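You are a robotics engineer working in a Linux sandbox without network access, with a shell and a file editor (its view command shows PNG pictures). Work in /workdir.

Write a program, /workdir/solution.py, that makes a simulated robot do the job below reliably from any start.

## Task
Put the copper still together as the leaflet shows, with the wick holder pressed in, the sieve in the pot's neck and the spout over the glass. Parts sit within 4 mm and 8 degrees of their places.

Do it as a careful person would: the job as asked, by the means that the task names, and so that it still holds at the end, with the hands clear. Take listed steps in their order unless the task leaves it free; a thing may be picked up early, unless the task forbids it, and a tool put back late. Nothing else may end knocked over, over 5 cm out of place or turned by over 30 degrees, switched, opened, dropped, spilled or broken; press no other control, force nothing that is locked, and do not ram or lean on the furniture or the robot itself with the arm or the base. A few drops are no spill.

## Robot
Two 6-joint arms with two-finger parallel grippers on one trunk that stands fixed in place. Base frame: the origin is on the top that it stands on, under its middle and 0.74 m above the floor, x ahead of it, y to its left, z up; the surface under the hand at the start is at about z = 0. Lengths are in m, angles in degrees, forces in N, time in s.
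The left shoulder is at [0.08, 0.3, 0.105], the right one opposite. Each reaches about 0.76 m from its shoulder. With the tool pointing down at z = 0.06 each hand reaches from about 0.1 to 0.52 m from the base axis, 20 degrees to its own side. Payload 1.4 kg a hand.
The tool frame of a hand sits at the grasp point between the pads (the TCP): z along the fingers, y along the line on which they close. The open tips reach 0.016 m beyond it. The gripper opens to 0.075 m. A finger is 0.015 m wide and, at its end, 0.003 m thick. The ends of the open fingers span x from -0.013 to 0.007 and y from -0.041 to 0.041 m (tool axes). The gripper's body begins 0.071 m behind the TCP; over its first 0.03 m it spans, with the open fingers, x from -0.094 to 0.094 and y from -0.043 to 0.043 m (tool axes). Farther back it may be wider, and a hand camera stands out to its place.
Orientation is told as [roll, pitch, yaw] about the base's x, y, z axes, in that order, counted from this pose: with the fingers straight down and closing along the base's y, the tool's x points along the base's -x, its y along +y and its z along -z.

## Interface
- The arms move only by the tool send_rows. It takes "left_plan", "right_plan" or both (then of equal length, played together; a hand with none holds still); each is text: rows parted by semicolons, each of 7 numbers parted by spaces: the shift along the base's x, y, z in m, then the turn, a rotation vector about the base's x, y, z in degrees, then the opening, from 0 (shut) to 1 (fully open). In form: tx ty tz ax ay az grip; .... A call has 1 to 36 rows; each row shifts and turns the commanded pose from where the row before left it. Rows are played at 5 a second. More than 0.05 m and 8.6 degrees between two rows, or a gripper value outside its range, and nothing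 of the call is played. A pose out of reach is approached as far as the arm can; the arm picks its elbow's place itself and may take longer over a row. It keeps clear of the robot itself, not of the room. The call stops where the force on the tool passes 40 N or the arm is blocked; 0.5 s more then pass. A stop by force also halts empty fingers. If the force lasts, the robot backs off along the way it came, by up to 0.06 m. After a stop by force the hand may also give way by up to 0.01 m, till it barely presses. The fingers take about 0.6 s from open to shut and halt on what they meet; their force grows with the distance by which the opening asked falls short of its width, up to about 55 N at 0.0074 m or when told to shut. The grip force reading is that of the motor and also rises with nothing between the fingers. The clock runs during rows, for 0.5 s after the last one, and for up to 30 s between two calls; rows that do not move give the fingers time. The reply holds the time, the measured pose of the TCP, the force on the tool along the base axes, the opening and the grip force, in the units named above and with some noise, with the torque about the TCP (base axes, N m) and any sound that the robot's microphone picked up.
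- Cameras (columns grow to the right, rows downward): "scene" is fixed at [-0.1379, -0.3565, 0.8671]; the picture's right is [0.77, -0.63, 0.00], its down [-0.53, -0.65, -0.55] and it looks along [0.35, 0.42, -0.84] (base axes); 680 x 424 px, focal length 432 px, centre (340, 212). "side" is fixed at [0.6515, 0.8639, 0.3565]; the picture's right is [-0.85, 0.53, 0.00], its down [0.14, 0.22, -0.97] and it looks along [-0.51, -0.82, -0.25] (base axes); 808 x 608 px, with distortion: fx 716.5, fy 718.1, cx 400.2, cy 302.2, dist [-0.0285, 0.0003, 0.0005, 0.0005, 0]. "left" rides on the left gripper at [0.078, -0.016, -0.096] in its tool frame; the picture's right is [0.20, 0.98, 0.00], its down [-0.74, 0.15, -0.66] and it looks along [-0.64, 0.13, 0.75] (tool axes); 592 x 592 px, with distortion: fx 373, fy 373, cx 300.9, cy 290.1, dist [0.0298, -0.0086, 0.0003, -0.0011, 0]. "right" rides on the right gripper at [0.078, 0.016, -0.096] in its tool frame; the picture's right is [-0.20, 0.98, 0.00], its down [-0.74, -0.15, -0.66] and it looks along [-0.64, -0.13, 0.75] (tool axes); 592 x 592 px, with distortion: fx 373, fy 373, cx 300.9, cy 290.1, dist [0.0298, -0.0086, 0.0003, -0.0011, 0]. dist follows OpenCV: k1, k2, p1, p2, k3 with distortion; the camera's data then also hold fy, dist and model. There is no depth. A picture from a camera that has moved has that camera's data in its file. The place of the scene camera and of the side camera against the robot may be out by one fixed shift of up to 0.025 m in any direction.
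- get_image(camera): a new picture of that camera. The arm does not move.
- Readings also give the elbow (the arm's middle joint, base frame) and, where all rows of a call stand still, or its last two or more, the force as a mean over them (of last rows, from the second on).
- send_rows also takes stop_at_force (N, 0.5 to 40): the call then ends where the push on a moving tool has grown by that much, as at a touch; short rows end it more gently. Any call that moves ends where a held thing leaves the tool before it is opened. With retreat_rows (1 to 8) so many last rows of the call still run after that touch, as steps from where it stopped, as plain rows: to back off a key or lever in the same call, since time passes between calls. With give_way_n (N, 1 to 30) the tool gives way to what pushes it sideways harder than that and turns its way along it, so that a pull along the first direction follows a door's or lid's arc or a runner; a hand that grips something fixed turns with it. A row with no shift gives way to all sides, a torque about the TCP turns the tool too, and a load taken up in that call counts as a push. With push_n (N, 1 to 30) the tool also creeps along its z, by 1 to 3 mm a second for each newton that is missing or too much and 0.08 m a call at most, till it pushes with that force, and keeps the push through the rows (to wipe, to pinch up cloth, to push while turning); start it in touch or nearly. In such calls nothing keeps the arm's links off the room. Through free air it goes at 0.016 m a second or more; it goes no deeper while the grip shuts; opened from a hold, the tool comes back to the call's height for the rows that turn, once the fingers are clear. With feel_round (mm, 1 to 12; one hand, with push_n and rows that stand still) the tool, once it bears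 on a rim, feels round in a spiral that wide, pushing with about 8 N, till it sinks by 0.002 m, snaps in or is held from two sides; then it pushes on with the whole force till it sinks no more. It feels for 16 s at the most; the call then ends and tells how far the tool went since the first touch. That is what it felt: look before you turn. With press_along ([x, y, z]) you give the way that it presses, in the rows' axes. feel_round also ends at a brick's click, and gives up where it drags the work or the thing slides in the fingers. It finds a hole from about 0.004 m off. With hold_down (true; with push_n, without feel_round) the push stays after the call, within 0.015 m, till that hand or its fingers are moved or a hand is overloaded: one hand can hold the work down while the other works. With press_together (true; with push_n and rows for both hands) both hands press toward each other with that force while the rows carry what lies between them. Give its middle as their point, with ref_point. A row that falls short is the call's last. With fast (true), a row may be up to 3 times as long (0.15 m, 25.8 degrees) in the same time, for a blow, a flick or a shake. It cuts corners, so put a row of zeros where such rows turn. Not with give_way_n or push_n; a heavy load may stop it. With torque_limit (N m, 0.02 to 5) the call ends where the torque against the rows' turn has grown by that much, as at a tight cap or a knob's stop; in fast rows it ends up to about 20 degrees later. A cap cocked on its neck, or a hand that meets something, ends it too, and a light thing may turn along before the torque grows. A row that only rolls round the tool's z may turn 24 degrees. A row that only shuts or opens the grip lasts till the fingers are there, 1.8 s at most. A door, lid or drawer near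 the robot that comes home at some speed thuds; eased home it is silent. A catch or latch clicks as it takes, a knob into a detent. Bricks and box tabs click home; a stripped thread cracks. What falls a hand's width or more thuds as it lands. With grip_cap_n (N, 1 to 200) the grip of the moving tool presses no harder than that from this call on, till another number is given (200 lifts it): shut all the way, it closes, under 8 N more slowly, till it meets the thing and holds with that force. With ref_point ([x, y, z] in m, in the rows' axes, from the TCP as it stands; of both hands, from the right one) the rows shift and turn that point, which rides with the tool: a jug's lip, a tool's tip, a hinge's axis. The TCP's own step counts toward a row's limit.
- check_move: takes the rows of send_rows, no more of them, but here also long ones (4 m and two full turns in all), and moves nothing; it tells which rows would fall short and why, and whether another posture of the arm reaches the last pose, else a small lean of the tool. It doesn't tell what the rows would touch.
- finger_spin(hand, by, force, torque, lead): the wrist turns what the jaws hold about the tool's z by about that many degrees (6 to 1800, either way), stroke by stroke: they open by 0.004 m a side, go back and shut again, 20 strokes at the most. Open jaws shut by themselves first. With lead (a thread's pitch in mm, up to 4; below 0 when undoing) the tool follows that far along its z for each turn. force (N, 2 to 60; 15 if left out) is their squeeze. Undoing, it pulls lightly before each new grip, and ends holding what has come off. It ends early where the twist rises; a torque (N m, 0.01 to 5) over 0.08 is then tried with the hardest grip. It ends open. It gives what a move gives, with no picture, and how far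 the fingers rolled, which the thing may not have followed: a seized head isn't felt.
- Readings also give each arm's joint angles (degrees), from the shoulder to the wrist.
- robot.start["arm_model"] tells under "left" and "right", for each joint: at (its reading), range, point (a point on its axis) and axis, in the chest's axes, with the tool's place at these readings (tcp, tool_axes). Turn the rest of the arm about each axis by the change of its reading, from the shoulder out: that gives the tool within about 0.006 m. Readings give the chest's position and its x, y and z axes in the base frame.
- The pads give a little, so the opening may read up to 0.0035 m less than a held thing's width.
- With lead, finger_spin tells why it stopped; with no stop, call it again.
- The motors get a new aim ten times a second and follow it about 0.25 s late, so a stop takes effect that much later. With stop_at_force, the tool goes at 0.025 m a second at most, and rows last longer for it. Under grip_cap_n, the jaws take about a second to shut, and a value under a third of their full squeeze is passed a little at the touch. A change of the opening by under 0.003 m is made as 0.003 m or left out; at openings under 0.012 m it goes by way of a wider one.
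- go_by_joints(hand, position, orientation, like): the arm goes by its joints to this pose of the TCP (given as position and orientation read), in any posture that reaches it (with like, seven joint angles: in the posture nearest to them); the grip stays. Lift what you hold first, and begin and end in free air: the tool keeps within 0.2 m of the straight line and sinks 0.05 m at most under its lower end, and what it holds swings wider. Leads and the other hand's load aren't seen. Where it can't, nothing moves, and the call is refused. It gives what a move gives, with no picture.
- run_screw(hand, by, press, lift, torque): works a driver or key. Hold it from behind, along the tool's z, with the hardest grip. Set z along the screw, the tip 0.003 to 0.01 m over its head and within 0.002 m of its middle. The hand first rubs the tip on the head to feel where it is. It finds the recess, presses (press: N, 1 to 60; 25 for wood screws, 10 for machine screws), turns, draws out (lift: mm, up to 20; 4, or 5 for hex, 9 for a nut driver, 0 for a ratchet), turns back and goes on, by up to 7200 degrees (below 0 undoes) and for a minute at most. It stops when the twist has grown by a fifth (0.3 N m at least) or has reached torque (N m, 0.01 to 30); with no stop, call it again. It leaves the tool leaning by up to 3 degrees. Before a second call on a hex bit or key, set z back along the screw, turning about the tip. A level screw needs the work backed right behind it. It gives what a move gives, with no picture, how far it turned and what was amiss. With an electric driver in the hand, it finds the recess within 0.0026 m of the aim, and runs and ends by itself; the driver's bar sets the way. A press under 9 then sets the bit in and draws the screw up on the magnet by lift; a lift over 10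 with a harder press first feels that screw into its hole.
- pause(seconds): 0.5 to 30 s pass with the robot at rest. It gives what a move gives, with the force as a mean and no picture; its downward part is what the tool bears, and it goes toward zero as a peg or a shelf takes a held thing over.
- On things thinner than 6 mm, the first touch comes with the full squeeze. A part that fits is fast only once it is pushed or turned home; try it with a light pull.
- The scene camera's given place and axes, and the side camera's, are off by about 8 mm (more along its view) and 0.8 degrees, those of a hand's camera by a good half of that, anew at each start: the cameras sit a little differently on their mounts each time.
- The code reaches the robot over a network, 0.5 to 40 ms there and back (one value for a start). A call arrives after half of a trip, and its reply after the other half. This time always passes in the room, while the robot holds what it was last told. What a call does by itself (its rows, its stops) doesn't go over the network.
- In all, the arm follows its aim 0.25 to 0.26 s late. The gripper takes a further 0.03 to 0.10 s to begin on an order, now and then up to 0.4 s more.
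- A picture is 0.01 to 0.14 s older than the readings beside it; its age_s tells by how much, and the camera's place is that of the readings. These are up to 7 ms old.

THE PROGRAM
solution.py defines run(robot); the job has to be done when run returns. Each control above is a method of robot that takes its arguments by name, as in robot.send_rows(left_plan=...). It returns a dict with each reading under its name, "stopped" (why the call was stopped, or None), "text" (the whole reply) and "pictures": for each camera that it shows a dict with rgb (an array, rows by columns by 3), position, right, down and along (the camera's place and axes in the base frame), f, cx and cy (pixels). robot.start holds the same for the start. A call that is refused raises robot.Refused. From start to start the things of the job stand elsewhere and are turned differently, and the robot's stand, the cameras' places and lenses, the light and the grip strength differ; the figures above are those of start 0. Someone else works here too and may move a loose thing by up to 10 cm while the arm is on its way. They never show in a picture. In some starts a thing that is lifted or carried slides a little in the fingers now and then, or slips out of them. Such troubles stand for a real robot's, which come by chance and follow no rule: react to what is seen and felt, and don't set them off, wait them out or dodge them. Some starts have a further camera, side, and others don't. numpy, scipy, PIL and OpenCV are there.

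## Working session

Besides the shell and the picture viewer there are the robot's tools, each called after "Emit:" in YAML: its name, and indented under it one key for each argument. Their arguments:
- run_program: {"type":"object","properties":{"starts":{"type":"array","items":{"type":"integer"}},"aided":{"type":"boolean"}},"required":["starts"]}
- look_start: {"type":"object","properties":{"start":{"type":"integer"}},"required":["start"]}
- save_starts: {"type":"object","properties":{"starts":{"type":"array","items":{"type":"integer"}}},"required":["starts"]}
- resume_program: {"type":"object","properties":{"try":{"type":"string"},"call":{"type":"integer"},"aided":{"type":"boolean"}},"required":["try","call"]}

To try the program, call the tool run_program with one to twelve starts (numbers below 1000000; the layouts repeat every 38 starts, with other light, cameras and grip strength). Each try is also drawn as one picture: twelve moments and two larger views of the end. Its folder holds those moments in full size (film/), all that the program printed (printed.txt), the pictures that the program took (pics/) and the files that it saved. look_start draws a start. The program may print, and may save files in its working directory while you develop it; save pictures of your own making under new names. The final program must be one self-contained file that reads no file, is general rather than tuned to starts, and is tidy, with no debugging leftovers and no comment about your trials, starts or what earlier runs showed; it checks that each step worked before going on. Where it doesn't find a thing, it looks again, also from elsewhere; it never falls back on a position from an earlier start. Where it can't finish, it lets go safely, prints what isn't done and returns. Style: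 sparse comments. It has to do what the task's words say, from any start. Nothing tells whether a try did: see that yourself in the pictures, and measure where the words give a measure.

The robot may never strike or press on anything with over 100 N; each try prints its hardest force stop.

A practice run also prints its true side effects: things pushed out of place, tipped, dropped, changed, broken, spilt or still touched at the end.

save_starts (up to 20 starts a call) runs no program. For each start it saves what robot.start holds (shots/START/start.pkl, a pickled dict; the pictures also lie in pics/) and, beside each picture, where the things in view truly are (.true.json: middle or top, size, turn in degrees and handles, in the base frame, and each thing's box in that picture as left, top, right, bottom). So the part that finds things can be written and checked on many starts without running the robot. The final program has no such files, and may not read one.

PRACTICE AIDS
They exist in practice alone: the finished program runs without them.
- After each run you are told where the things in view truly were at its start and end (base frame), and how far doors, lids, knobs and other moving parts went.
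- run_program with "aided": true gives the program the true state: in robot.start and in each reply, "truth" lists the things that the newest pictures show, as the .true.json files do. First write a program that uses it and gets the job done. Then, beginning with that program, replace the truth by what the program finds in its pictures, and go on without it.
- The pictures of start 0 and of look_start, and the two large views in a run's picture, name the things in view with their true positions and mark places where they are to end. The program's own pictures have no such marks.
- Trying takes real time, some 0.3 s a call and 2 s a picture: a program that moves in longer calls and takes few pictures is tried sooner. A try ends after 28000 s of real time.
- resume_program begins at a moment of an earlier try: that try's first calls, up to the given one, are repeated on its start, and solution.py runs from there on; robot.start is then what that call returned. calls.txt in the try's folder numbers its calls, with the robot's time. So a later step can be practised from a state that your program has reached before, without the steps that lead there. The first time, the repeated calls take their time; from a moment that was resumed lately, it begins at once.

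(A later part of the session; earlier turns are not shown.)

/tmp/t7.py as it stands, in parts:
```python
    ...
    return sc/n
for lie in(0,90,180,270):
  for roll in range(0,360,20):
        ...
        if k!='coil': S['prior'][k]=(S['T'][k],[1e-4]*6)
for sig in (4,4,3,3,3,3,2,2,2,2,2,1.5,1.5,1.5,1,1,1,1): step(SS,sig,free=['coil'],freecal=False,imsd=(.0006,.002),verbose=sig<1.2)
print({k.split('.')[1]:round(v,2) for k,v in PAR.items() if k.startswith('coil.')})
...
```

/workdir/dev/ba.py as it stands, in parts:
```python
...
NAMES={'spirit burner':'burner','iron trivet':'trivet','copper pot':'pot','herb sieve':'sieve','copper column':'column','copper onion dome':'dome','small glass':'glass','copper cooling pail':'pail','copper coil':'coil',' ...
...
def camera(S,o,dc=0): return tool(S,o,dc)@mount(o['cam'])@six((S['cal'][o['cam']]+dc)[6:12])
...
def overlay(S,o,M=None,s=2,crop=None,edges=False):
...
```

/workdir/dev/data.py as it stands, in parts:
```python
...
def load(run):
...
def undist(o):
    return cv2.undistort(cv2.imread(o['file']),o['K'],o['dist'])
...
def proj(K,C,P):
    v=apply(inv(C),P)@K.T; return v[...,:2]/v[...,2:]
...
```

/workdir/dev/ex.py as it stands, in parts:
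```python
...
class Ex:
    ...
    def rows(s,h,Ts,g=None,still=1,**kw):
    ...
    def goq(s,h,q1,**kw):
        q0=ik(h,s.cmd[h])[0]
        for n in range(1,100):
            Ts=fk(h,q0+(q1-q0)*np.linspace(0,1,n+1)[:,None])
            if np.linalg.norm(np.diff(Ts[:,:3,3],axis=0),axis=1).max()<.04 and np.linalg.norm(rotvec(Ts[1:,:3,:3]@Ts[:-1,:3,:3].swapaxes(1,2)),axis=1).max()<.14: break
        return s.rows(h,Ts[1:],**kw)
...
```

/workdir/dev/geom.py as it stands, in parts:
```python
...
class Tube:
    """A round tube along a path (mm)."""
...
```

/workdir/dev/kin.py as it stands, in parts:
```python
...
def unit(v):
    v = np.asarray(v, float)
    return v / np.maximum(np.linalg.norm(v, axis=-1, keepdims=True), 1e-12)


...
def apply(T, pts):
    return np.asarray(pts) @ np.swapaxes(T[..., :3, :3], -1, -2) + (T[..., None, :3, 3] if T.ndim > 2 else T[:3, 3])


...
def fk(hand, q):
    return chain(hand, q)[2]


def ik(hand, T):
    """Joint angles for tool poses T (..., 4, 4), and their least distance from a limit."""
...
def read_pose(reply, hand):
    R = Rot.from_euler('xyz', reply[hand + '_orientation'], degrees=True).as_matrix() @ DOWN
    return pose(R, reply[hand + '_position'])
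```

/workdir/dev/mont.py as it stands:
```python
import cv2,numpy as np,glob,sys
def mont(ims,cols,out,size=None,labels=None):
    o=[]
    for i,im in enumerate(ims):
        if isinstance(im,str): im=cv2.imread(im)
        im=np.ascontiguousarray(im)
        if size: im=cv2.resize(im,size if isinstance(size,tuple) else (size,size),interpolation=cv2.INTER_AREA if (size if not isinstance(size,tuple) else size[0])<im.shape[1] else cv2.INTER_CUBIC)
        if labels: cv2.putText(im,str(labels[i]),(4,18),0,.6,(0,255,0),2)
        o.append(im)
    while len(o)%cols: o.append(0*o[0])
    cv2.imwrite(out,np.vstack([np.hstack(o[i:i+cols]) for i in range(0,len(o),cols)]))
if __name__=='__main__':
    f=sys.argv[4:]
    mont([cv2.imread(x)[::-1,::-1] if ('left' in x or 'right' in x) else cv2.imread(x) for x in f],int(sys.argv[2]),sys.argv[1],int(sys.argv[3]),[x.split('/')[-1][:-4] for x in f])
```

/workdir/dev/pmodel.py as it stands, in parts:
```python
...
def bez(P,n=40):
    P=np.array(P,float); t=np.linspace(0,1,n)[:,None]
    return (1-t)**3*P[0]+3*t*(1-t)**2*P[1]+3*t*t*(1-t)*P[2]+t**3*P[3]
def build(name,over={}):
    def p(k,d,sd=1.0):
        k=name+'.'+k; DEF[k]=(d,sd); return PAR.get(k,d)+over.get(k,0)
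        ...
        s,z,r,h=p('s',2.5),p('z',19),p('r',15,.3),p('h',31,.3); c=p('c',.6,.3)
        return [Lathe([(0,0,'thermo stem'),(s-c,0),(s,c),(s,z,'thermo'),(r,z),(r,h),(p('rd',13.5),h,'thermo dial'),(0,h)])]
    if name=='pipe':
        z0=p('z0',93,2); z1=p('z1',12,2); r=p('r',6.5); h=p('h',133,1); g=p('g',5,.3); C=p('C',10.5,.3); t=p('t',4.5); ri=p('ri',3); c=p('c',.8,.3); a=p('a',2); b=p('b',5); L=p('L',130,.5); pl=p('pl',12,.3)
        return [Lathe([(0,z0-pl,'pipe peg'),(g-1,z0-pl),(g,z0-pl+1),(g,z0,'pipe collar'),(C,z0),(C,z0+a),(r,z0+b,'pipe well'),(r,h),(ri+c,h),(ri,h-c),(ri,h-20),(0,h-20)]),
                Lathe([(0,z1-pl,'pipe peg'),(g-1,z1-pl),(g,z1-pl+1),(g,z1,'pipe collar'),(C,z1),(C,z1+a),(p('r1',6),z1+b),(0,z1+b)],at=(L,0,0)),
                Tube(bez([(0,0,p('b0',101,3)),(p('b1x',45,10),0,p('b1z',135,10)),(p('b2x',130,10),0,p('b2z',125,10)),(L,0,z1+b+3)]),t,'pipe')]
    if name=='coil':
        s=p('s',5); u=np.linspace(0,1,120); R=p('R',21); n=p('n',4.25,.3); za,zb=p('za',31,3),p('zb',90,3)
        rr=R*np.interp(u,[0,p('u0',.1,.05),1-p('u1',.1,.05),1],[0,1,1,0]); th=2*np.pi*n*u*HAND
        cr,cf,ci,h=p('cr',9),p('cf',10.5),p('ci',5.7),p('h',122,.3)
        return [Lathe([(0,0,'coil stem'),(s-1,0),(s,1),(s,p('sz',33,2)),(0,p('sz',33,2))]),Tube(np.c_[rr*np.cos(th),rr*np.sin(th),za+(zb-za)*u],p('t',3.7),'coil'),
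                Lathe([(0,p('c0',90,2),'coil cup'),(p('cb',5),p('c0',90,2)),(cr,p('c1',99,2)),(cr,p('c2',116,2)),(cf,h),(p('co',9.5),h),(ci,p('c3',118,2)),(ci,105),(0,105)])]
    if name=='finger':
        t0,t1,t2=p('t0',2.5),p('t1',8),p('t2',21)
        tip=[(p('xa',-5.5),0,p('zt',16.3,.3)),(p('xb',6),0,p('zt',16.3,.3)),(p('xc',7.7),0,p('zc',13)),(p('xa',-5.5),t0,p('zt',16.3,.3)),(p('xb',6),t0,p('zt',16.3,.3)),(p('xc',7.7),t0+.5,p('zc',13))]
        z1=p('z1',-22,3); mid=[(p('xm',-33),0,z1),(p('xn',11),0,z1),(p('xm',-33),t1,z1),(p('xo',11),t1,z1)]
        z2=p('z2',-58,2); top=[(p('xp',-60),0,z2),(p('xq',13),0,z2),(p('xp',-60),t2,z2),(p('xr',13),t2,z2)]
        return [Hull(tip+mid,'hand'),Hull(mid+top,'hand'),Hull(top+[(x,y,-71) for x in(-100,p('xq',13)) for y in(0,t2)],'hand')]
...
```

View /workdir/tmp/a.png

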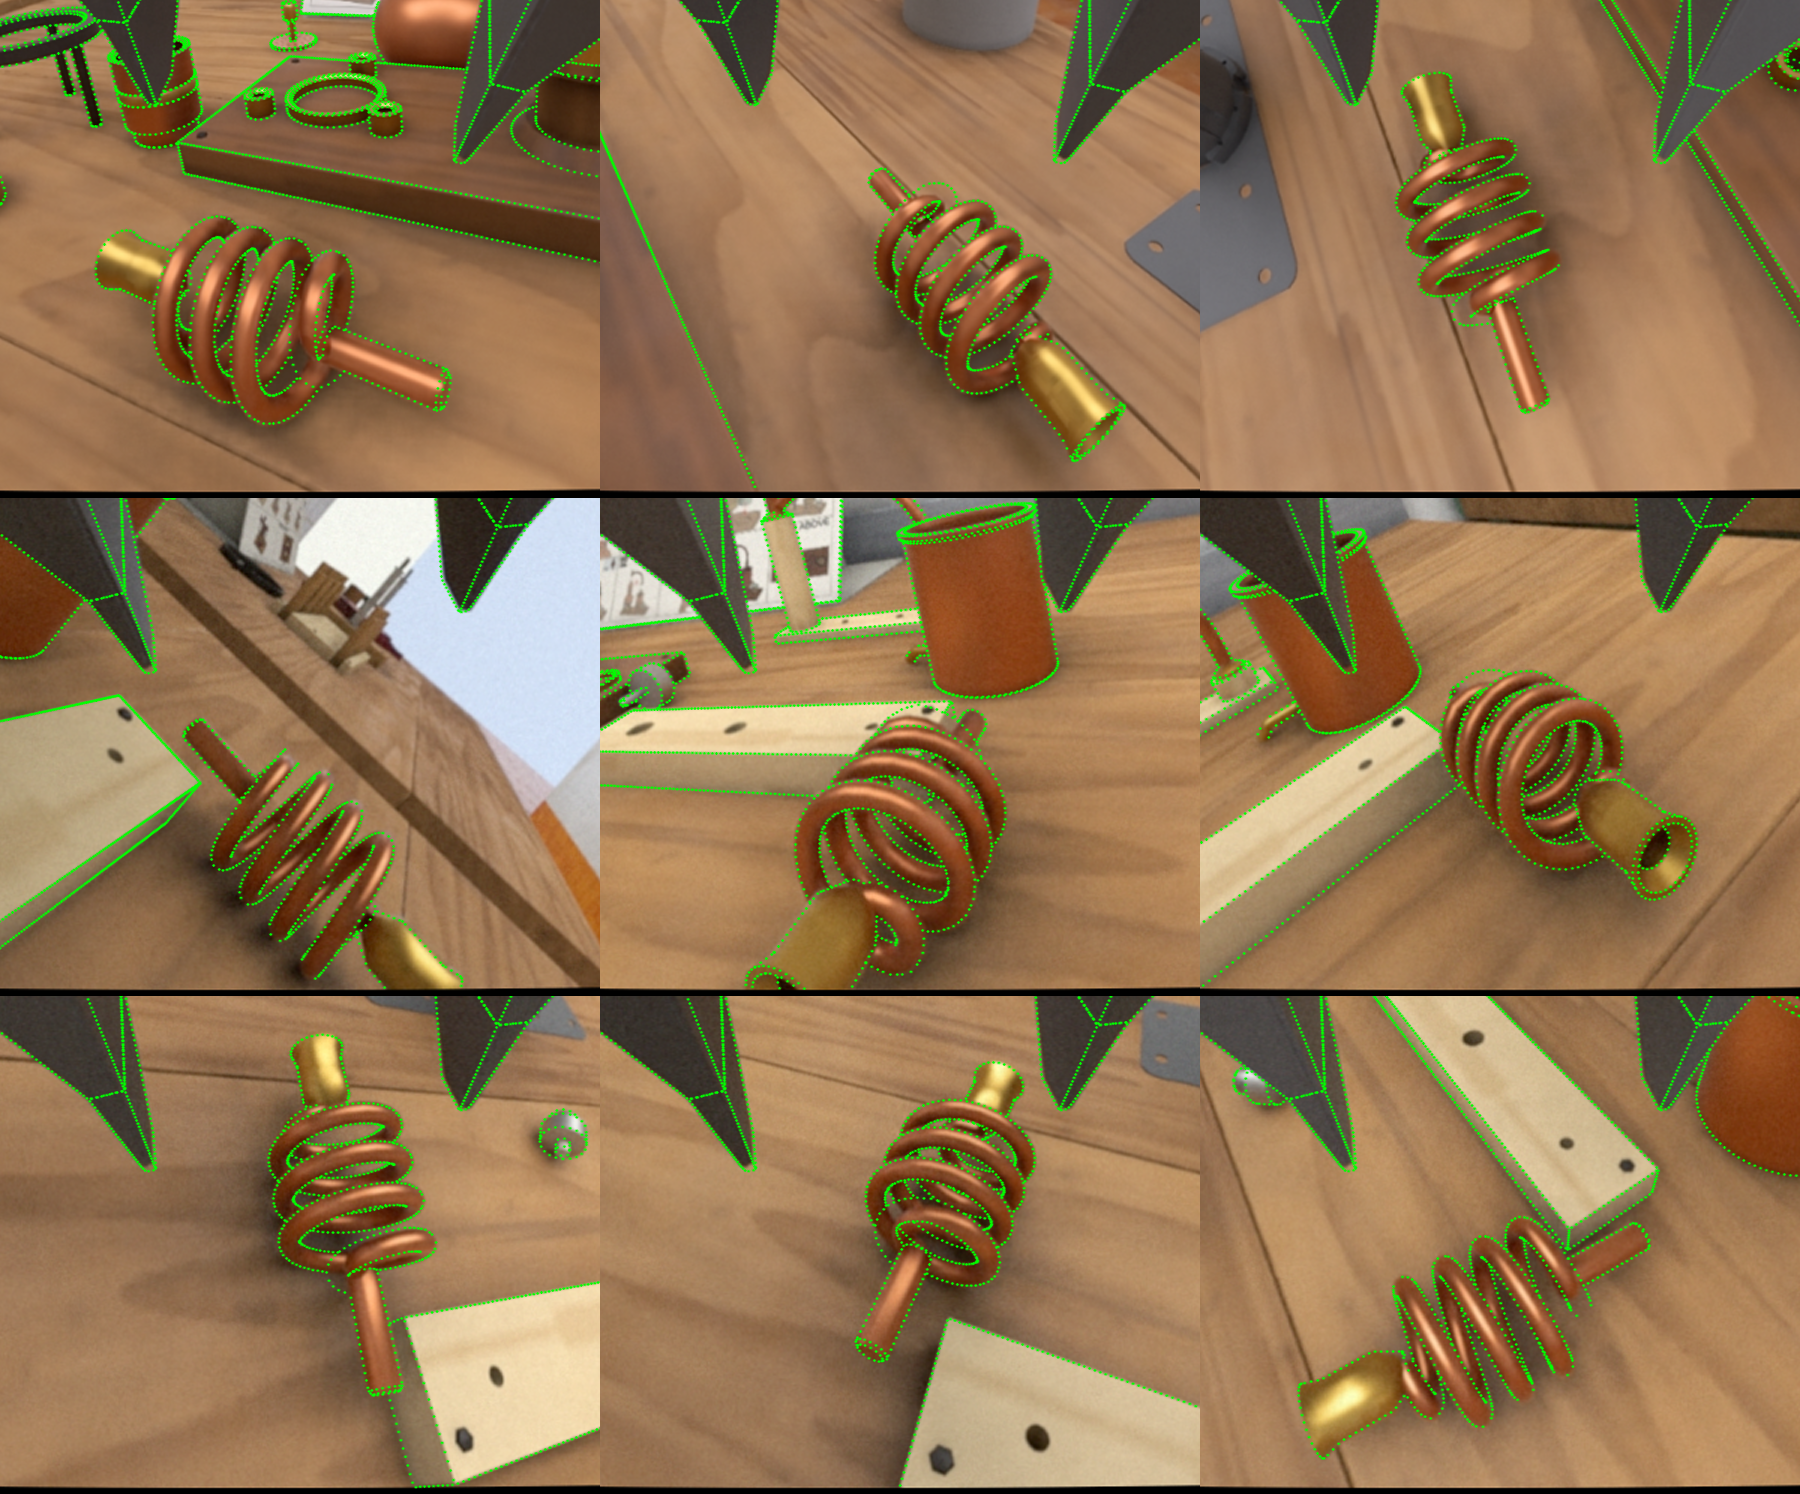

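```bash
cd /workdir/dev; python3 - <<'E'
s=open('pmodel.py').read()
a=s.index("        s=p('s',5); u=np.linspace(0,1,120)"); b=s.index("        cr,cf,ci,h=")
s=s[:a]+"""        s=p('s',5); R=p('R',21.9); th=np.radians(np.linspace(270,1440,80)); zz=p('zc',61)+p('pitch',14.5,.5)*(th/2/np.pi-2.145)
        hel=np.c_[R*np.cos(th),R*np.sin(th),zz]; ta=unit(hel[1]-hel[0]); tb=unit(hel[-1]-hel[-2])
        A=bez([(p('a0x',0,2),p('a0y',0,2),p('a0z',33,3)),(p('a1x',-12,8),p('a1y',-4,8),p('a1z',36,4)),hel[0]-ta*p('a2',14,6),hel[0]],14)
        B=bez([hel[-1],hel[-1]+tb*p('b2',14,6),(p('b1x',6,8),p('b1y',14,8),p('b1z',91,4)),(p('b0x',0,2),p('b0y',0,2),p('b0z',92,3))],14)
        path=np.r_[A[:-1],hel,B[1:]]
"""+s[b:]
s=s.replace("Tube(np.c_[rr*np.cos(th),rr*np.sin(th),za+(zb-za)*u],","Tube(path,")
open('pmodel.py','w').write(s)
E
sed -i 's/for lie in(0,90,180,270)/for lie in(270,)/; s/for sig in (4,4,3,3,3,3,2,2,2,2,2,1.5,1.5,1.5,1,1,1,1)/for sig in (5,5,5,4,4,4,4,3,3,3,3,3,3,2,2,2,2,2,1.5,1.5,1.5,1,1,1,1)/; s/verbose=sig<1.2/verbose=0/' /tmp/t7.py; python3 /tmp/t7.py
cat > /tmp/t8.py <<'E'
import sys; sys.path.insert(0,'/workdir/dev')
from ba import *
from mont import mont
import pickle
SS=pickle.load(open('/workdir/tmp/SS.pkl','rb')); V=SS[0]['V']
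L=[o for o in V if any(k in o['tag'] for k in('pot','pail','column','pipe','strip','burner'))]
for i,o in enumerate(L): print(i,o['tag'],np.degrees(np.arcsin(-unit(np.array(SS[0]['T'][[v for k,v in {**NAMES,'strip':'strip'}.items() if o['tag'] in k or k in o['tag']][0]][:3,3])-camera(SS[0],o)[:3,3])[2])).round(),end='; ')
E
python3 /tmp/t8.py
```

```text
[(np.float64(0.7450663529147958), 270, 340), (np.float64(0.7780854234275549), 270, 40), (np.float64(0.824350113915094), 270, 0), (np.float64(0.8509031905659868), 270, 20)] {'name': 'copper coil', 'centre': [0.176, 0.186, 0.024], 'size': [0.056, 0.056, 0.122], 'yaw': 177.0, 'tilt': 90, 'foot_top_z': [-0.012, 0.061]}
{'s': 4.96, 'R': 21.89, 'n': 4.29, 'za': 29.95, 'zb': 92.11, 'u0': 0.11, 'u1': 0.07, 'cr': 8.99, 'cf': 10.69, 'ci': 5.55, 'h': 122.01, 'sz': 33.31, 't': 3.42, 'c0': 90.82, 'cb': 4.71, 'c1': 99.28, 'c2': 116.27, 'co': 8.89, 'c3': 117.74, 'zc': 60.19, 'pitch': 14.48, 'a0x': -0.04, 'a0y': -0.06, 'a0z': 33.5, 'a1x': -16.77, 'a1y': -3.44, 'a1z': 36.48, 'a2': 15.88, 'b2': 14.07, 'b1x': 3.34, 'b1y': 17.25, 'b1z': 91.04, 'b0x': -0.11, 'b0y': 0.18, 'b0z': 91.84}
[[ 0.153 -0.987  0.057  0.172]
 [-0.009  0.056  0.998  0.125]
 [-0.988 -0.154 -0.     0.024]
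 [ 0.     0.     0.     1.   ]]
[[ 0.007 -0.093 -0.996  0.271]
 [ 0.105 -0.99   0.093 -0.473]
 [-0.994 -0.105  0.003  0.024]
 [ 0.     0.     0.     1.   ]]
0 spirit burner 38.0; 1 spirit burner 63.0; 2 spirit burner 84.0; 3 copper pot 29.0; 4 copper pot 40.0; 5 copper pot 46.0; 6 copper pot 69.0; 7 copper pot 80.0; 8 copper column 39.0; 9 copper column 56.0; 10 copper column 67.0; 11 copper column 76.0; 12 copper cooling pail 30.0; 13 copper cooling pail 44.0; 14 copper cooling pail 52.0; 15 copper cooling pail 69.0; 16 copper cooling pail 82.0; 17 swan neck pipe 28.0; 18 swan neck pipe 46.0; 19 swan neck pipe 47.0; 20 swan neck pipe 60.0; 21 swan neck pipe 79.0; 22 strip 23.0; 23 strip 43.0; 24 strip 45.0; 25 strip 62.0; 26 strip 73.0; 
```

```bash
cd /workdir/dev; cat >> /tmp/t8.py <<'E'
S=SS[0]
def ov(o,key,z,half):
    c=proj(o['K'],camera(S,o),apply(S['T'][key],[0,0,z])); c=592-c; x,y=int(np.clip(c[0],half,592-half)),int(np.clip(c[1],half,592-half))
    s=300/half
    im=undist(o); a=cv2.resize((255*(im/255)**.5).astype('u1'),None,fx=s,fy=s,interpolation=cv2.INTER_CUBIC)[::-1,::-1][int((y-half)*s):int((y+half)*s),int((x-half)*s):int((x+half)*s)]
    return [cv2.resize(a,(440,440)),cv2.resize(overlay(S,o,s=s,crop=(x-half,y-half,x+half,y+half)),(440,440))]
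mont(ov(L[7],'pot',.09,75)+ov(L[6],'pot',.09,75)+ov(L[16],'pail',.05,100)+ov(L[15],'pail',.05,100)+ov(L[11],'column',.04,75)+ov(L[1],'burner',.02,75),4,'/workdir/tmp/b.png')
E
python3 /tmp/t8.py >/dev/null
```

```text
(no output)
```

View /workdir/tmp/b.png

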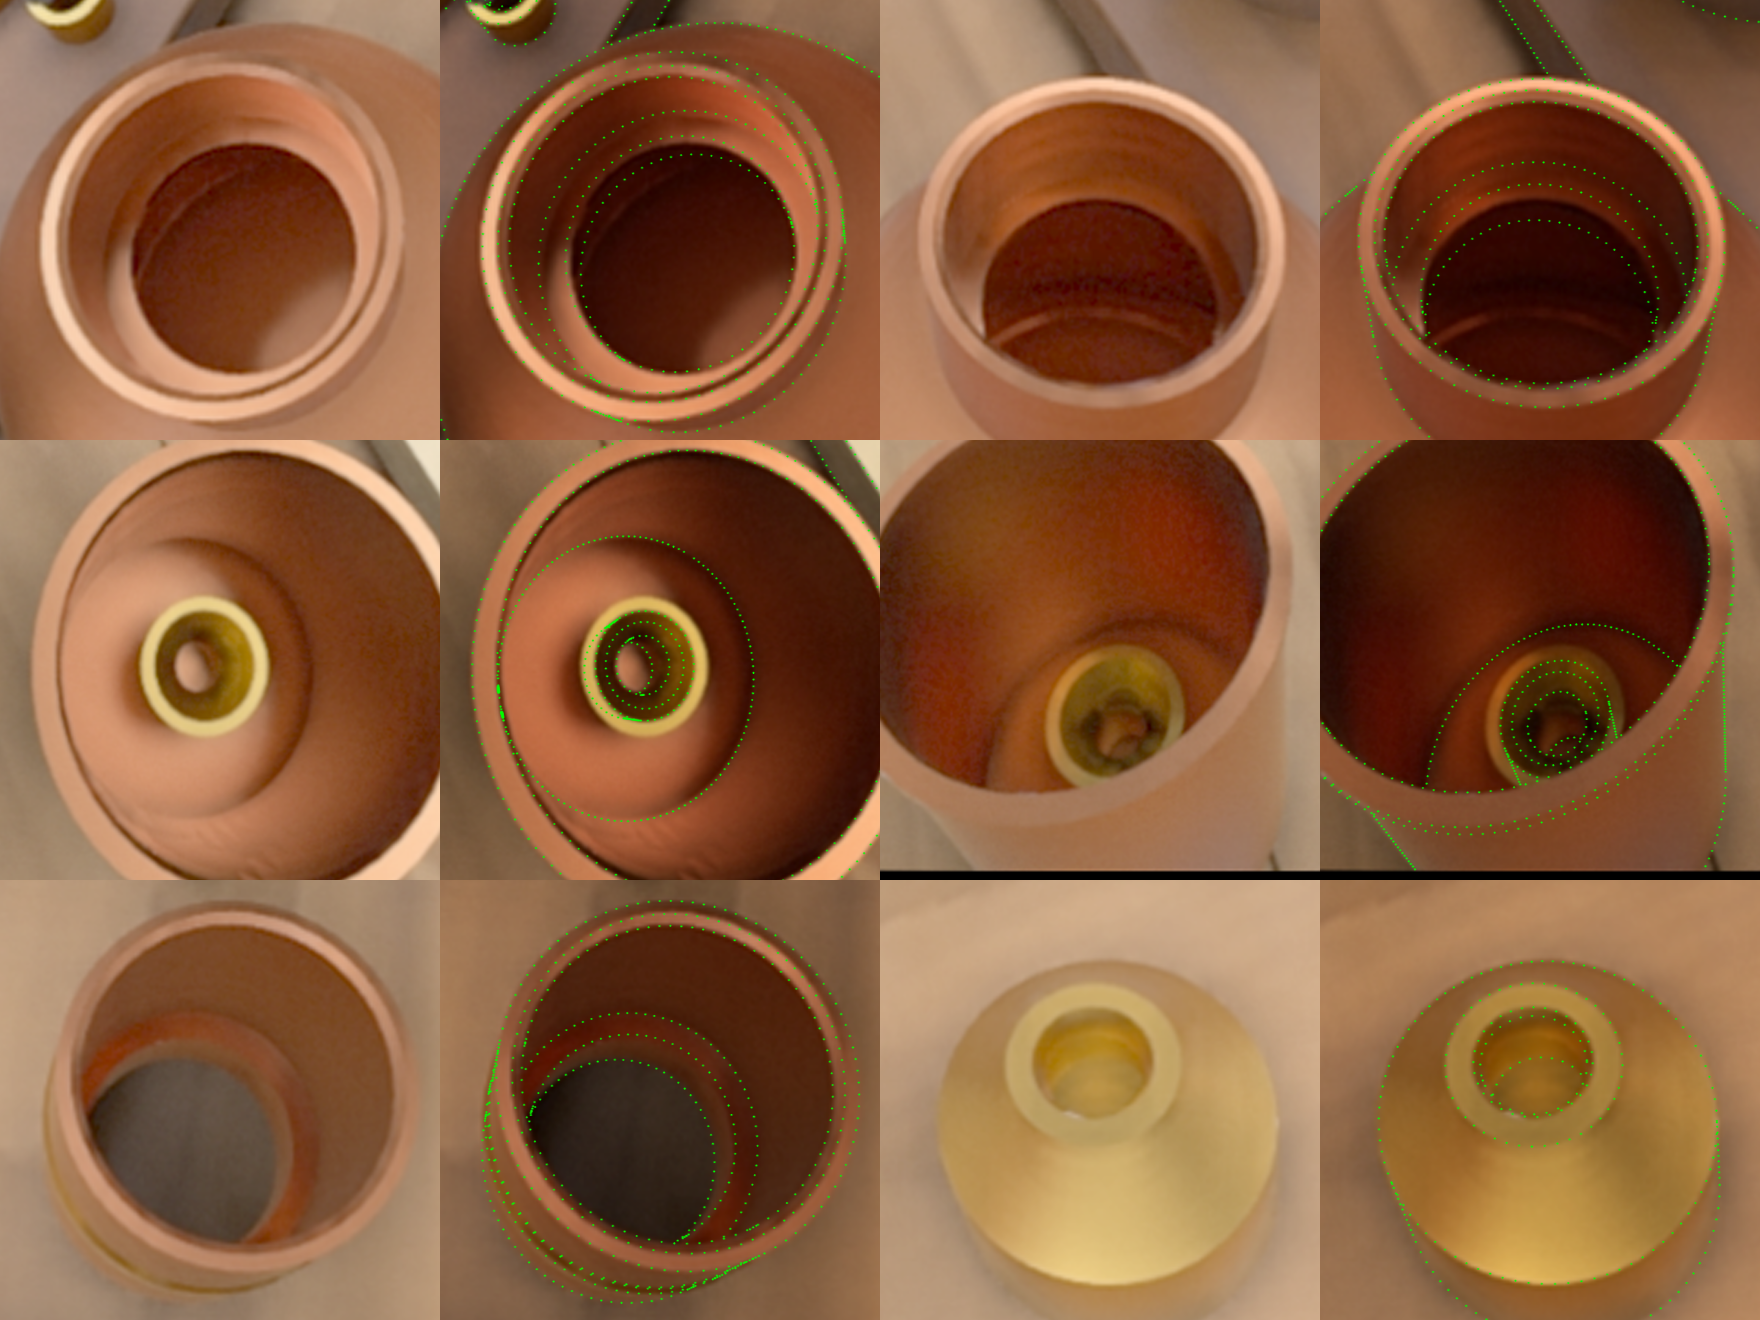

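```bash
cd /workdir/dev; cat > /tmp/t9.py <<'E'
import sys; sys.path.insert(0,'/workdir/dev')
from data import *
L=pickle.load(open('/workdir/runs/005_start0/log.pkl','rb'))
M=[l for l in L if l[0]=='move']
print(len(M)); prev={}
for l in M[-45:]:
    h=l[1]; qc=ik(h,l[2])[0]; q=ik(h,read_pose(l[3],h))[0]
    if h in prev: print(h[0],'%.1f'%l[3]['t'],'dcmd',np.degrees(qc-prev[h][0]).round(2),'dq',np.degrees(q-prev[h][1]).round(2),'lag',np.degrees(qc-q).round(2),np.round(l[3][h+'_contact_force'],1))
    prev[h]=qc,q
E
python3 /tmp/t9.py
```

```text
131
l 103.5 dcmd [-14.6   -7.    -1.09   0.18   9.99 -38.04] dq [-14.63  -5.73  -0.97  -0.03  10.02 -37.81] lag [-0.08 -0.47 -1.11  0.13  0.53 -0.42] [ 0.   0.4 -1.9]
l 105.2 dcmd [-14.2   15.93 -14.76   0.89  19.8   10.57] dq [-14.22  15.23 -15.59   0.74  19.84   9.49] lag [-0.05  0.23 -0.28  0.28  0.5   0.66] [-1.5  1.  -0.7]
l 106.8 dcmd [ -1.08 -14.11  10.43  -3.6   -3.13  15.99] dq [ -1.13 -13.28   9.65  -2.85  -2.03  16.02] lag [-0.   -0.6   0.5  -0.47 -0.59  0.63] [ 0.1 -0.9  0.6]
l 110.1 dcmd [ 71.94  -7.91  17.48   7.34 -48.92  -4.95] dq [ 71.72  -8.18  17.57   6.46 -48.9   -3.93] lag [ 0.22 -0.33  0.41  0.41 -0.61 -0.39] [ 0.  -0.3  0.4]
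l 113.3 dcmd [-64.28   6.44 -23.5   -3.87  39.39   7.66] dq [-64.01   5.8  -22.51  -2.97  38.42   6.74] lag [-0.05  0.31 -0.58 -0.49  0.36  0.53] [-0.7  1.1 -1.5]
l 114.7 dcmd [ -4.96  10.52  -4.82   4.22  12.18 -10.07] dq [-4.85 10.25 -4.51  3.09 12.05 -9.03] lag [-0.15  0.58 -0.88  0.64  0.49 -0.51] [-0.5 -0.1 -0.9]
l 117.4 dcmd [ 46.64 -14.73  23.01 -12.16 -39.11 -14.64] dq [ 46.14 -13.37  21.59 -11.1  -38.03 -14.55] lag [ 0.35 -0.78  0.54 -0.43 -0.59 -0.59] [1.1 0.5 0.7]
l 122.3 dcmd [-63.15  30.55 -26.77   7.74  44.8   87.42] dq [-62.44  28.95 -25.09   6.49  43.59  86.61] lag [-0.36  0.82 -1.13  0.83  0.62  0.22] [-1.3  2.3 -0.3]
l 125.1 dcmd [ 9.19 -8.48  4.87 -1.21 -4.28 78.82] dq [ 8.29 -7.12  3.44 -0.32 -2.99 78.31] lag [ 0.54 -0.54  0.29 -0.06 -0.67  0.73] [ 1.  -1.4 -0.6]
l 128.9 dcmd [ 47.69  12.99 -21.95 -15.04  -8.77 -67.09] dq [ 48.14  11.76 -21.1  -14.28  -9.06 -65.6 ] lag [ 0.08  0.69 -0.56 -0.82 -0.38 -0.76] [-2.4  0.1 -1.6]
l 131.8 dcmd [ 50. -25.   5.  10.   0.  -0.] dq [ 50.04 -23.71   3.8    8.71  -0.07  -0.58] lag [ 0.04 -0.6   0.64  0.46 -0.31 -0.18] [1.  0.5 0.2]
r 140.4 dcmd [  58.44  -18.79   24.      0.78    2.5  -105.69] dq [  58.23  -17.89   23.57   -0.2     1.58 -105.44] lag [ 0.07 -0.35  0.04  0.41  0.34 -0.28] [0.2 0.9 1.8]
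r 147.5 dcmd [-22.42  15.36  -9.56   7.42  27.42 214.47] dq [-22.07  14.41  -9.     7.69  27.07 214.  ] lag [-0.27  0.6  -0.51  0.14  0.69  0.19] [-1.3 -0.2 -0.2]
r 154.1 dcmd [  23.97   -1.54  -15.85    7.45  -40.25 -192.8 ] dq [  23.5    -0.56  -15.92    7.38  -39.   -192.08] lag [ 0.19 -0.38 -0.44  0.21 -0.56 -0.53] [-0.1 -1.3 -1.1]
r 160.6 dcmd [-37.57  19.97   7.96  -6.94  53.11 175.54] dq [-37.24  18.99   7.24  -6.27  52.18 174.33] lag [-0.13  0.61  0.28 -0.47  0.37  0.67] [-0.8  0.1  0.4]
r 165.2 dcmd [ 32.74 -22.5    0.67   6.39 -39.98 -98.24] dq [ 32.44 -21.36   1.19   5.6  -38.83 -97.17] lag [ 0.17 -0.54 -0.24  0.33 -0.78 -0.39] [-0.4  0.2 -1.1]
r 167.3 dcmd [-27.8  -29.71  40.28 -23.13  29.1  -45.98] dq [-26.86 -29.85  39.3  -22.1   27.2  -45.65] lag [-0.77 -0.39  0.74 -0.7   1.12 -0.73] [0.4 1.  0.7]
r 171.5 dcmd [ 27.53  43.64 -50.91  26.52 -35.71 125.6 ] dq [ 26.64  42.67 -49.31  24.98 -33.72 124.51] lag [ 0.12  0.57 -0.85  0.84 -0.88  0.36] [-0.9 -1.6  0. ]
r 175.4 dcmd [ -11.44  -21.39   20.5    -3.2    21.76 -122.63] dq [ -10.96  -20.41   19.54   -2.08   20.28 -121.76] lag [-0.36 -0.41  0.1  -0.28  0.61 -0.51] [1.3 0.8 1.2]
r 177.4 dcmd [ 22.71 -18.23  28.6  -28.49 -36.81  26.01] dq [ 22.14 -18.18  28.33 -28.24 -35.58  25.06] lag [ 0.22 -0.46  0.37 -0.53 -0.62  0.44] [0.4 0.3 0.3]
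r 179.8 dcmd [-26.35  42.1  -50.47  27.91  42.5    8.2 ] dq [-25.88  40.35 -48.27  25.93  41.38   8.46] lag [-0.25  1.29 -1.83  1.45  0.5   0.18] [-1.9 -1.1 -1.3]
r 181.5 dcmd [ 13.01  -6.81   6.67  -4.12 -22.14  -6.99] dq [ 12.58  -4.81   4.47  -2.06 -20.92  -6.55] lag [ 0.18 -0.71  0.37 -0.61 -0.72 -0.26] [ 0.1 -0.1  1.3]
r 183.4 dcmd [  0.2  -12.44  18.03 -11.09   0.16  37.6 ] dq [  0.4  -12.42  17.89 -10.91  -0.26  37.21] lag [-0.01 -0.73  0.51 -0.79 -0.31  0.13] [-0.1  0.6  1.2]
r 186.6 dcmd [ -9.12 -29.98  30.23 -15.78   8.45 -84.22] dq [ -8.78 -30.52  30.39 -15.92   7.46 -83.64] lag [-0.35 -0.19  0.35 -0.65  0.68 -0.45] [-0.4  0.1 -0.3]
r 188.8 dcmd [-12.8   30.44 -26.53  25.95  26.13   7.37] dq [-12.85  29.68 -25.64  24.92  26.18   6.65] lag [-0.31  0.57 -0.54  0.38  0.64  0.27] [-2.3 -0.4 -0.3]
r 191.5 dcmd [ -2.82  30.83 -39.43  12.27   7.02  64.98] dq [ -2.94  30.93 -40.01  12.67   7.03  64.83] lag [-0.19  0.47  0.04 -0.02  0.63  0.42] [-1.6 -0.9 -1.8]
r 196.1 dcmd [ 43.05  -6.8    8.28   0.53 -56.37 -88.51] dq [ 42.72  -5.68   8.5    0.4  -55.11 -87.64] lag [ 0.14 -0.65 -0.17  0.11 -0.62 -0.45] [ 0.7  0.2 -0.4]
r 199.0 dcmd [-31.18 -36.58  42.85 -28.91  30.3   33.63] dq [-30.82 -36.48  42.15 -28.23  29.17  32.71] lag [-0.21 -0.75  0.53 -0.57  0.5   0.47] [1.5 0.6 0.7]
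r 201.8 dcmd [ 18.29   3.64 -11.33   7.21 -14.7  -54.02] dq [ 18.07   2.37 -10.18   6.09 -13.78 -53.16] lag [ 0.01  0.52 -0.62  0.55 -0.41 -0.39] [ 0.5 -0.5  1.1]
r 207.9 dcmd [-36.91  -1.27  14.13   0.04  31.97 162.63] dq [-36.71  -0.27  13.27   0.66  30.92 161.73] lag [-0.2  -0.48  0.24 -0.07  0.65  0.52] [ 1.4 -0.3  0.2]
r 210.7 dcmd [  3.97  28.94 -39.06  17.61   0.13 -68.4 ] dq [  3.7   27.96 -38.53  17.25   0.65 -67.41] lag [ 0.07  0.5  -0.29  0.29  0.13 -0.46] [-1.1 -1.6 -1.2]
r 214.8 dcmd [ 23.94 -34.17  27.88 -19.06 -30.23 -88.04] dq [ 23.83 -33.07  27.2  -18.2  -29.53 -88.15] lag [ 0.19 -0.59  0.39 -0.57 -0.57 -0.35] [0.2 0.3 0.9]
r 217.4 dcmd [-20.     2.44   6.35   7.93  28.98  29.15] dq [-19.29   1.61   6.54   6.58  27.75  28.87] lag [-0.53  0.23  0.2   0.77  0.66 -0.06] [ 1.1 -0.2  1.1]
r 220.2 dcmd [ -3.94  31.73 -34.24  11.13   1.25  58.89] dq [ -4.57  31.01 -32.74  11.2    1.56  58.02] lag [ 0.1   0.96 -1.3   0.7   0.35  0.81] [-0.5 -0.6 -0.4]
r 223.9 dcmd [ -3.08   6.13   7.48  -9.72   8.18 102.97] dq [ -2.74   6.31   5.61  -8.14   7.84 103.25] lag [-0.23  0.77  0.57 -0.88  0.69  0.53] [ 0.5  0.4 -0.1]
r 226.8 dcmd [ -0.54 -18.56   1.52   6.1   -0.39 -68.33] dq [ -0.39 -16.92   1.75   4.76   0.24 -67.19] lag [-0.39 -0.88  0.34  0.47  0.05 -0.62] [0.2 1.2 0.7]
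r 231.2 dcmd [  14.03  -21.13   22.5   -14.42  -16.16 -115.56] dq [  13.56  -21.36   22.41  -13.49  -15.7  -115.75] lag [ 0.09 -0.65  0.43 -0.46 -0.41 -0.42] [0.9 0.2 0.5]
r 236.0 dcmd [-11.62  10.71   3.12   3.13  10.44 129.81] dq [-11.46   9.61   3.18   2.32   9.46 128.96] lag [-0.07  0.45  0.38  0.35  0.57  0.43] [ 0.3 -0.5  0.8]
r 239.9 dcmd [ 35.04  16.42 -28.75   5.67 -36.81 -81.95] dq [ 34.7   16.23 -27.55   5.47 -35.62 -81.11] lag [ 0.27  0.63 -0.81  0.55 -0.61 -0.42] [-1.4 -1.6 -1.3]
r 241.9 dcmd [-33.53 -12.05  17.17   1.67  33.14 -36.42] dq [-32.89 -10.87  16.25   1.34  31.62 -36.13] lag [-0.37 -0.55  0.11  0.89  0.91 -0.71] [1.2 0.6 1.1]
r 244.4 dcmd [ 30.96 -23.79  15.22  -6.33 -34.46 -22.75] dq [ 30.76 -23.68  14.82  -4.94 -33.24 -22.67] lag [-0.17 -0.66  0.51 -0.5  -0.31 -0.79] [0.7 0.3 1.6]
r 249.2 dcmd [-56.76  33.4  -37.34  -4.53   1.45 103.69] dq [-56.55  32.   -36.09  -4.74   0.65 102.31] lag [-0.39  0.74 -0.75 -0.29  0.5   0.58] [-1.4  1.1 -0.1]
r 252.1 dcmd [-50. -25.   5.  10.  -0.   0.] dq [-50.4  -23.99   4.59   8.91   0.     0.58] lag [ 0.01 -0.27 -0.33  0.8   0.49  0.01] [ 0.8 -0.7  1.2]
```

```bash
cd /workdir; cat > solution.py <<'E'
import sys; sys.path.insert(0,'/workdir/dev')
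from ex import *
np.set_printoptions(precision=2,suppress=True,linewidth=170,floatmode='fixed',sign=' ')
def run(robot):
    e=Ex(robot); rng=np.random.default_rng(0); h='left'
    HOME=np.radians([0,10,70,60,0,0])
    e.goq(h,np.radians([0,15,70,70,0,0])); e.goq(h,HOME,still=3)
    rd=lambda r:np.degrees(ik(h,read_pose(r,h))[0]-HOME)
    print('start',rd(e.last))
    for k in range(3): print('pause',rd(robot.pause(seconds=2)))
    for d in list(np.arange(.25,2.6,.25))+[None,None]+list(np.arange(2.25,-.1,-.25))+[None]:
        if d is None: print('pause',rd(robot.pause(seconds=3))); continue
        r=e.rows(h,[fk(h,HOME+np.radians(d))],still=0); print('%.2f'%d,'t %.2f'%r['t'],rd(r)-d,np.array(r[h+'_contact_force']))
    print('dither')
    for amps in ([1.2,-1,.85,-.7,.55,-.4,.3,0],[-1.2,1,-.85,.7,-.55,.4,-.3,0],[1.5,1.5,-1.1,-1.1,.8,.8,-.6,-.6,.45,.45,0],[-1.5,-1.5,1.1,1.1,-.8,-.8,.6,.6,-.45,-.45,0],[2,-1.8,1.6,-1.4,1.2,-1.1,1,-.9,.8,-.7,.6,-.5,.4,0],[-2,1.8,-1.6,1.4,-1.2,1.1,-1,.9,-.8,.7,-.6,.5,-.4,0]):
        r=e.rows(h,[fk(h,HOME+np.radians(a)) for a in amps],still=0); print(rd(r))
    print('ramps')
    for n in (2,4,8,16):
        for s in (1,-1,1):
            e.rows(h,[fk(h,HOME-s*np.radians(2))],still=0)
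            r=e.rows(h,[fk(h,HOME-s*np.radians(2)*(1-k/n)) for k in range(1,n+1)],still=0); print(n,s,rd(r))
    print('steps')
    for d in (.5,.6,.7,.8,.9,1,1.05,1.1,1.15,1.2):
        r=e.rows(h,[fk(h,HOME+np.radians(d))],still=0); print('%.2f'%d,rd(r)-d)
E
```

```text
(no output)
```

Emit:
run_program:
  starts: [0,12]
  aided: true

```text
start 0: the program crashed; ended at 40 s after 31 calls; force stops 0; side effects: none; picture: runs/008_start0/film.png
truly, at the start (base frame, m): spirit burner middle [0.197, 0.389, 0.015], turned 69.0 degrees; iron trivet middle [0.295, 0.432, 0.034], turned -178.0 degrees; copper pot middle [0.442, 0.19, 0.045], turned -54.0 degrees; herb sieve middle [0.469, 0.328, 0.019], turned -72.0 degrees; copper column middle [0.301, 0.331, 0.029], turned -139.0 degrees; copper onion dome middle [0.185, 0.478, 0.037], turned -72.0 degrees; small glass middle [0.142, -0.232, 0.02], turned -20.0 degrees; copper cooling pail middle [0.366, -0.214, 0.045], turned -148.0 degrees; copper coil middle [0.176, 0.186, 0.024], turned 177.0 degrees; swan neck pipe middle [0.47, -0.135, 0.077], turned -90.0 degrees; round thermometer middle [0.447, -0.002, 0.016], turned -55.0 degrees; wick holder middle [0.388, -0.062, 0.011], turned -98.0 degrees; leaflet middle [0.634, 0.145, 0.133], turned -91.0 degrees
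truly, at the end (base frame, m): spirit burner middle [0.197, 0.389, 0.015], turned 69.0 degrees; iron trivet middle [0.295, 0.432, 0.034], turned -178.0 degrees; copper pot middle [0.442, 0.19, 0.045], turned -54.0 degrees; herb sieve middle [0.469, 0.328, 0.019], turned -72.0 degrees; copper column middle [0.301, 0.331, 0.029], turned -139.0 degrees; copper onion dome middle [0.185, 0.478, 0.037], turned -72.0 degrees; small glass middle [0.142, -0.232, 0.02], turned -20.0 degrees; copper cooling pail middle [0.366, -0.214, 0.045], turned -148.0 degrees; copper coil middle [0.176, 0.186, 0.024], turned 177.0 degrees; swan neck pipe middle [0.47, -0.135, 0.077], turned -90.0 degrees; round thermometer middle [0.447, -0.002, 0.016], turned -55.0 degrees; wick holder middle [0.388, -0.062, 0.011], turned -98.0 degrees; leaflet middle [0.634, 0.145, 0.133], turned -91.0 degrees
25  0.57  0.28  0.25 -0.06 -0.43]
pause [-0.25  0.58  0.24  0.28 -0.06 -0.43]
pause [-0.25  0.59  0.21  0.31 -0.06 -0.43]
0.25 t 11.40 [-0.31  0.38  0.07 -0.00 -0.29 -0.45] [-0.50  0.10 -0.50]
0.50 t 12.10 [-0.20  0.07  0.05 -0.31 -0.50 -0.50] [ 3.60  0.60  1.70]
0.75 t 12.80 [-0.31 -0.22  0.06 -0.50 -0.32 -0.41] [-0.20 -0.10  0.10]
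1.00 t 13.50 [-0.39 -0.40 -0.04 -0.66 -0.31 -0.60] [ 0.80 -0.70  0.30]
1.25 t 14.20 [-0.35 -0.63 -0.14 -0.50 -0.23 -0.62] [ 0.20 -0.10  0.70]
1.50 t 14.90 [-0.31 -0.80 -0.22 -0.71 -0.50 -0.31] [ 0.30  0.00  1.30]
1.75 t 15.70 [-0.37 -0.38 -0.59 -0.32 -0.42 -0.56] [ 0.40 -1.20  1.00]
2.00 t 16.40 [-0.31 -0.51 -0.35 -0.49 -0.38 -0.62] [ 1.70 -0.50  0.90]
2.25 t 17.10 [-0.18 -0.74 -0.37 -0.61 -0.61 -0.30] [-0.30  0.70  0.60]
2.50 t 17.80 [-0.17 -0.64 -0.25 -0.51 -0.40 -0.57] [-0.20 -0.10  0.50]
pause [ 2.31  1.88  2.38  2.05  2.16  2.01]
pause [ 2.34  1.84  2.47  1.99  2.15  2.04]
2.25 t 25.60 [-0.02 -0.24 -0.05  0.04 -0.19 -0.22] [ 0.20  0.70 -1.00]
2.00 t 26.30 [ 0.04  0.07  0.02  0.32  0.06 -0.13] [-2.90 -1.20 -2.30]
1.75 t 27.10 [ 0.07  0.22  0.22  0.32  0.26  0.18] [-0.30  0.10  0.10]
1.50 t 27.80 [ 0.23  0.52  0.32  0.68  0.25  0.35] [-1.50 -0.20 -2.00]
1.25 t 28.50 [ 0.20  0.63  0.36  0.49  0.53  0.51] [ 0.80  0.10  0.00]
1.00 t 29.20 [ 0.29  0.83  0.49  0.43  0.21  0.54] [ 0.50  0.10  0.30]
0.75 t 29.90 [ 0.30  0.87  0.60  0.35  0.50  0.42] [-0.30  0.30 -1.20]
0.50 t 30.60 [ 0.28  0.78  0.61  0.37  0.48  0.60] [-0.10  1.20  0.00]
0.25 t 31.40 [ 0.30  0.95  0.32  0.66  0.56  0.26] [ 0.10  0.30 -1.00]
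0.00 t 32.10 [ 0.17  0.80  0.69  0.31  0.67  0.29] [-0.90  0.70 -1.60]
pause [ 0.16  0.76  0.66  0.27  0.62  0.36]
dither
[-0.13  0.32 -0.15  0.24  0.18 -0.10]
[ 0.04  0.01  0.12  0.07 -0.06 -0.04]
Traceback (most recent call last):
  File "solution.py", line 16, in run
    r=e.rows(h,[fk(h,HOME+np.radians(a)) for a in amps],still=0); print(rd(r))
  File "/workdir/dev/ex.py", line 21, in rows
    r=s.r.send_rows(**{h+'_plan':';'.join(rows[:36])},**kw); rows=rows[36:]
Refused: row 3 steps farther than a row can; nothing moved

start 12: the program crashed; ended at 40 s after 31 calls; force stops 0; side effects: none; picture: runs/008_start12/film.png
truly, at the start (base frame, m): spirit burner middle [0.197, -0.01, 0.015], turned -177.0 degrees; iron trivet middle [0.467, 0.034, 0.034], turned 169.0 degrees; copper pot middle [0.5, 0.312, 0.045], turned 146.0 degrees; herb sieve middle [0.225, 0.22, 0.019], turned 134.0 degrees; copper column middle [0.348, 0.31, 0.029], turned 78.0 degrees; copper onion dome middle [0.477, 0.162, 0.037], turned -30.0 degrees; small glass middle [0.148, -0.24, 0.02], turned -111.0 degrees; copper cooling pail middle [0.377, -0.443, 0.045], turned 74.0 degrees; copper coil middle [0.211, -0.467, 0.024], turned -95.0 degrees; swan neck pipe middle [0.47, -0.335, 0.077], turned -90.0 degrees; round thermometer middle [0.332, -0.222, 0.015], turned 88.0 degrees; wick holder middle [0.179, -0.307, 0.011], turned 140.0 degrees; leaflet middle [0.649, -0.05, 0.133], turned -90.0 degrees
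truly, at the end (base frame, m): spirit burner middle [0.197, -0.01, 0.015], turned -177.0 degrees; iron trivet middle [0.467, 0.034, 0.034], turned 169.0 degrees; copper pot middle [0.5, 0.312, 0.045], turned 146.0 degrees; herb sieve middle [0.225, 0.22, 0.019], turned 134.0 degrees; copper column middle [0.348, 0.31, 0.029], turned 78.0 degrees; copper onion dome middle [0.477, 0.162, 0.037], turned -30.0 degrees; small glass middle [0.148, -0.24, 0.02], turned -111.0 degrees; copper cooling pail middle [0.377, -0.443, 0.045], turned 74.0 degrees; copper coil middle [0.211, -0.467, 0.024], turned -95.0 degrees; swan neck pipe middle [0.47, -0.335, 0.077], turned -90.0 degrees; round thermometer middle [0.332, -0.222, 0.015], turned 88.0 degrees; wick holder middle [0.179, -0.307, 0.011], turned 140.0 degrees; leaflet middle [0.649, -0.05, 0.133], turned -90.0 degrees
22  0.95 -0.16  1.01 -0.31  0.02]
pause [ 0.24  0.99 -0.27  1.07 -0.32  0.03]
pause [ 0.29  0.91 -0.20  0.98 -0.35  0.07]
0.25 t 11.30 [ 0.14  0.73 -0.42  0.55 -0.53 -0.02] [ 1.20  0.10  0.00]
0.50 t 12.00 [-0.02  0.35 -0.13  0.07 -0.43 -0.20] [ 1.70 -0.20  1.80]
0.75 t 12.70 [-0.21  0.20 -0.27  0.11 -0.24 -0.24] [-0.80  0.20 -1.30]
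1.00 t 13.40 [-0.34 -0.02 -0.31 -0.08 -0.40 -0.48] [-0.40 -0.40 -0.70]
1.25 t 14.20 [-0.37 -0.29 -0.30 -0.38 -0.34 -0.47] [-0.90 -0.20  0.00]
1.50 t 14.90 [-0.31 -0.50 -0.29 -0.53 -0.55 -0.63] [-1.10  0.20  0.60]
1.75 t 15.60 [-0.43 -0.65 -0.46 -0.58 -0.25 -0.53] [ 0.00  0.00  0.70]
2.00 t 16.30 [-0.22 -0.62 -0.40 -0.45 -0.45 -0.39] [-0.80  0.50 -0.70]
2.25 t 17.00 [-0.20 -0.72 -0.26 -0.75 -0.54 -0.40] [-0.10 -0.10  0.60]
2.50 t 17.80 [-0.30 -0.63 -0.24 -0.62 -0.38 -0.59] [ 1.00 -0.80  1.30]
pause [ 2.16  1.92  2.26  1.93  2.24  1.88]
pause [ 2.23  1.99  2.18  2.03  2.21  1.94]
2.25 t 25.50 [-0.09 -0.31  0.00 -0.13 -0.10 -0.36] [-0.70  0.30 -1.40]
2.00 t 26.20 [-0.10 -0.07  0.08  0.20  0.18 -0.17] [ 0.30 -1.10 -0.50]
1.75 t 26.90 [ 0.18  0.15  0.01  0.40  0.25  0.02] [ 0.20 -0.20  0.30]
1.50 t 27.60 [ 0.34  0.47  0.13  0.53  0.44  0.35] [-0.40 -0.80  0.00]
1.25 t 28.30 [ 0.34  0.75  0.29  0.65  0.47  0.47] [-1.80  0.10 -1.10]
1.00 t 29.10 [ 0.21  0.96  0.24  0.55  0.46  0.48] [-1.80  0.80 -1.60]
0.75 t 30.00 [ 0.32  1.04 -0.12  0.80  0.31  0.68] [-1.50  0.60 -0.80]
0.50 t 30.70 [ 0.17  1.10 -0.02  0.70  0.62  0.28] [ 1.00 -0.40  0.20]
0.25 t 31.40 [ 0.18  1.08  0.17  0.89  0.51  0.34] [-0.40 -0.60  0.00]
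0.00 t 32.10 [ 0.18  0.97  0.39  0.64  0.48  0.53] [-0.40  0.40 -0.60]
pause [ 0.14  0.91  0.43  0.55  0.50  0.51]
dither
[-0.18  0.37 -0.52  0.55  0.02 -0.14]
[ 0.00  0.11 -0.27  0.26  0.00  0.00]
Traceback (most recent call last):
  File "solution.py", line 16, in run
    r=e.rows(h,[fk(h,HOME+np.radians(a)) for a in amps],still=0); print(rd(r))
  File "/workdir/dev/ex.py", line 21, in rows
    r=s.r.send_rows(**{h+'_plan':';'.join(rows[:36])},**kw); rows=rows[36:]
Refused: row 3 steps farther than a row can; nothing moved
```

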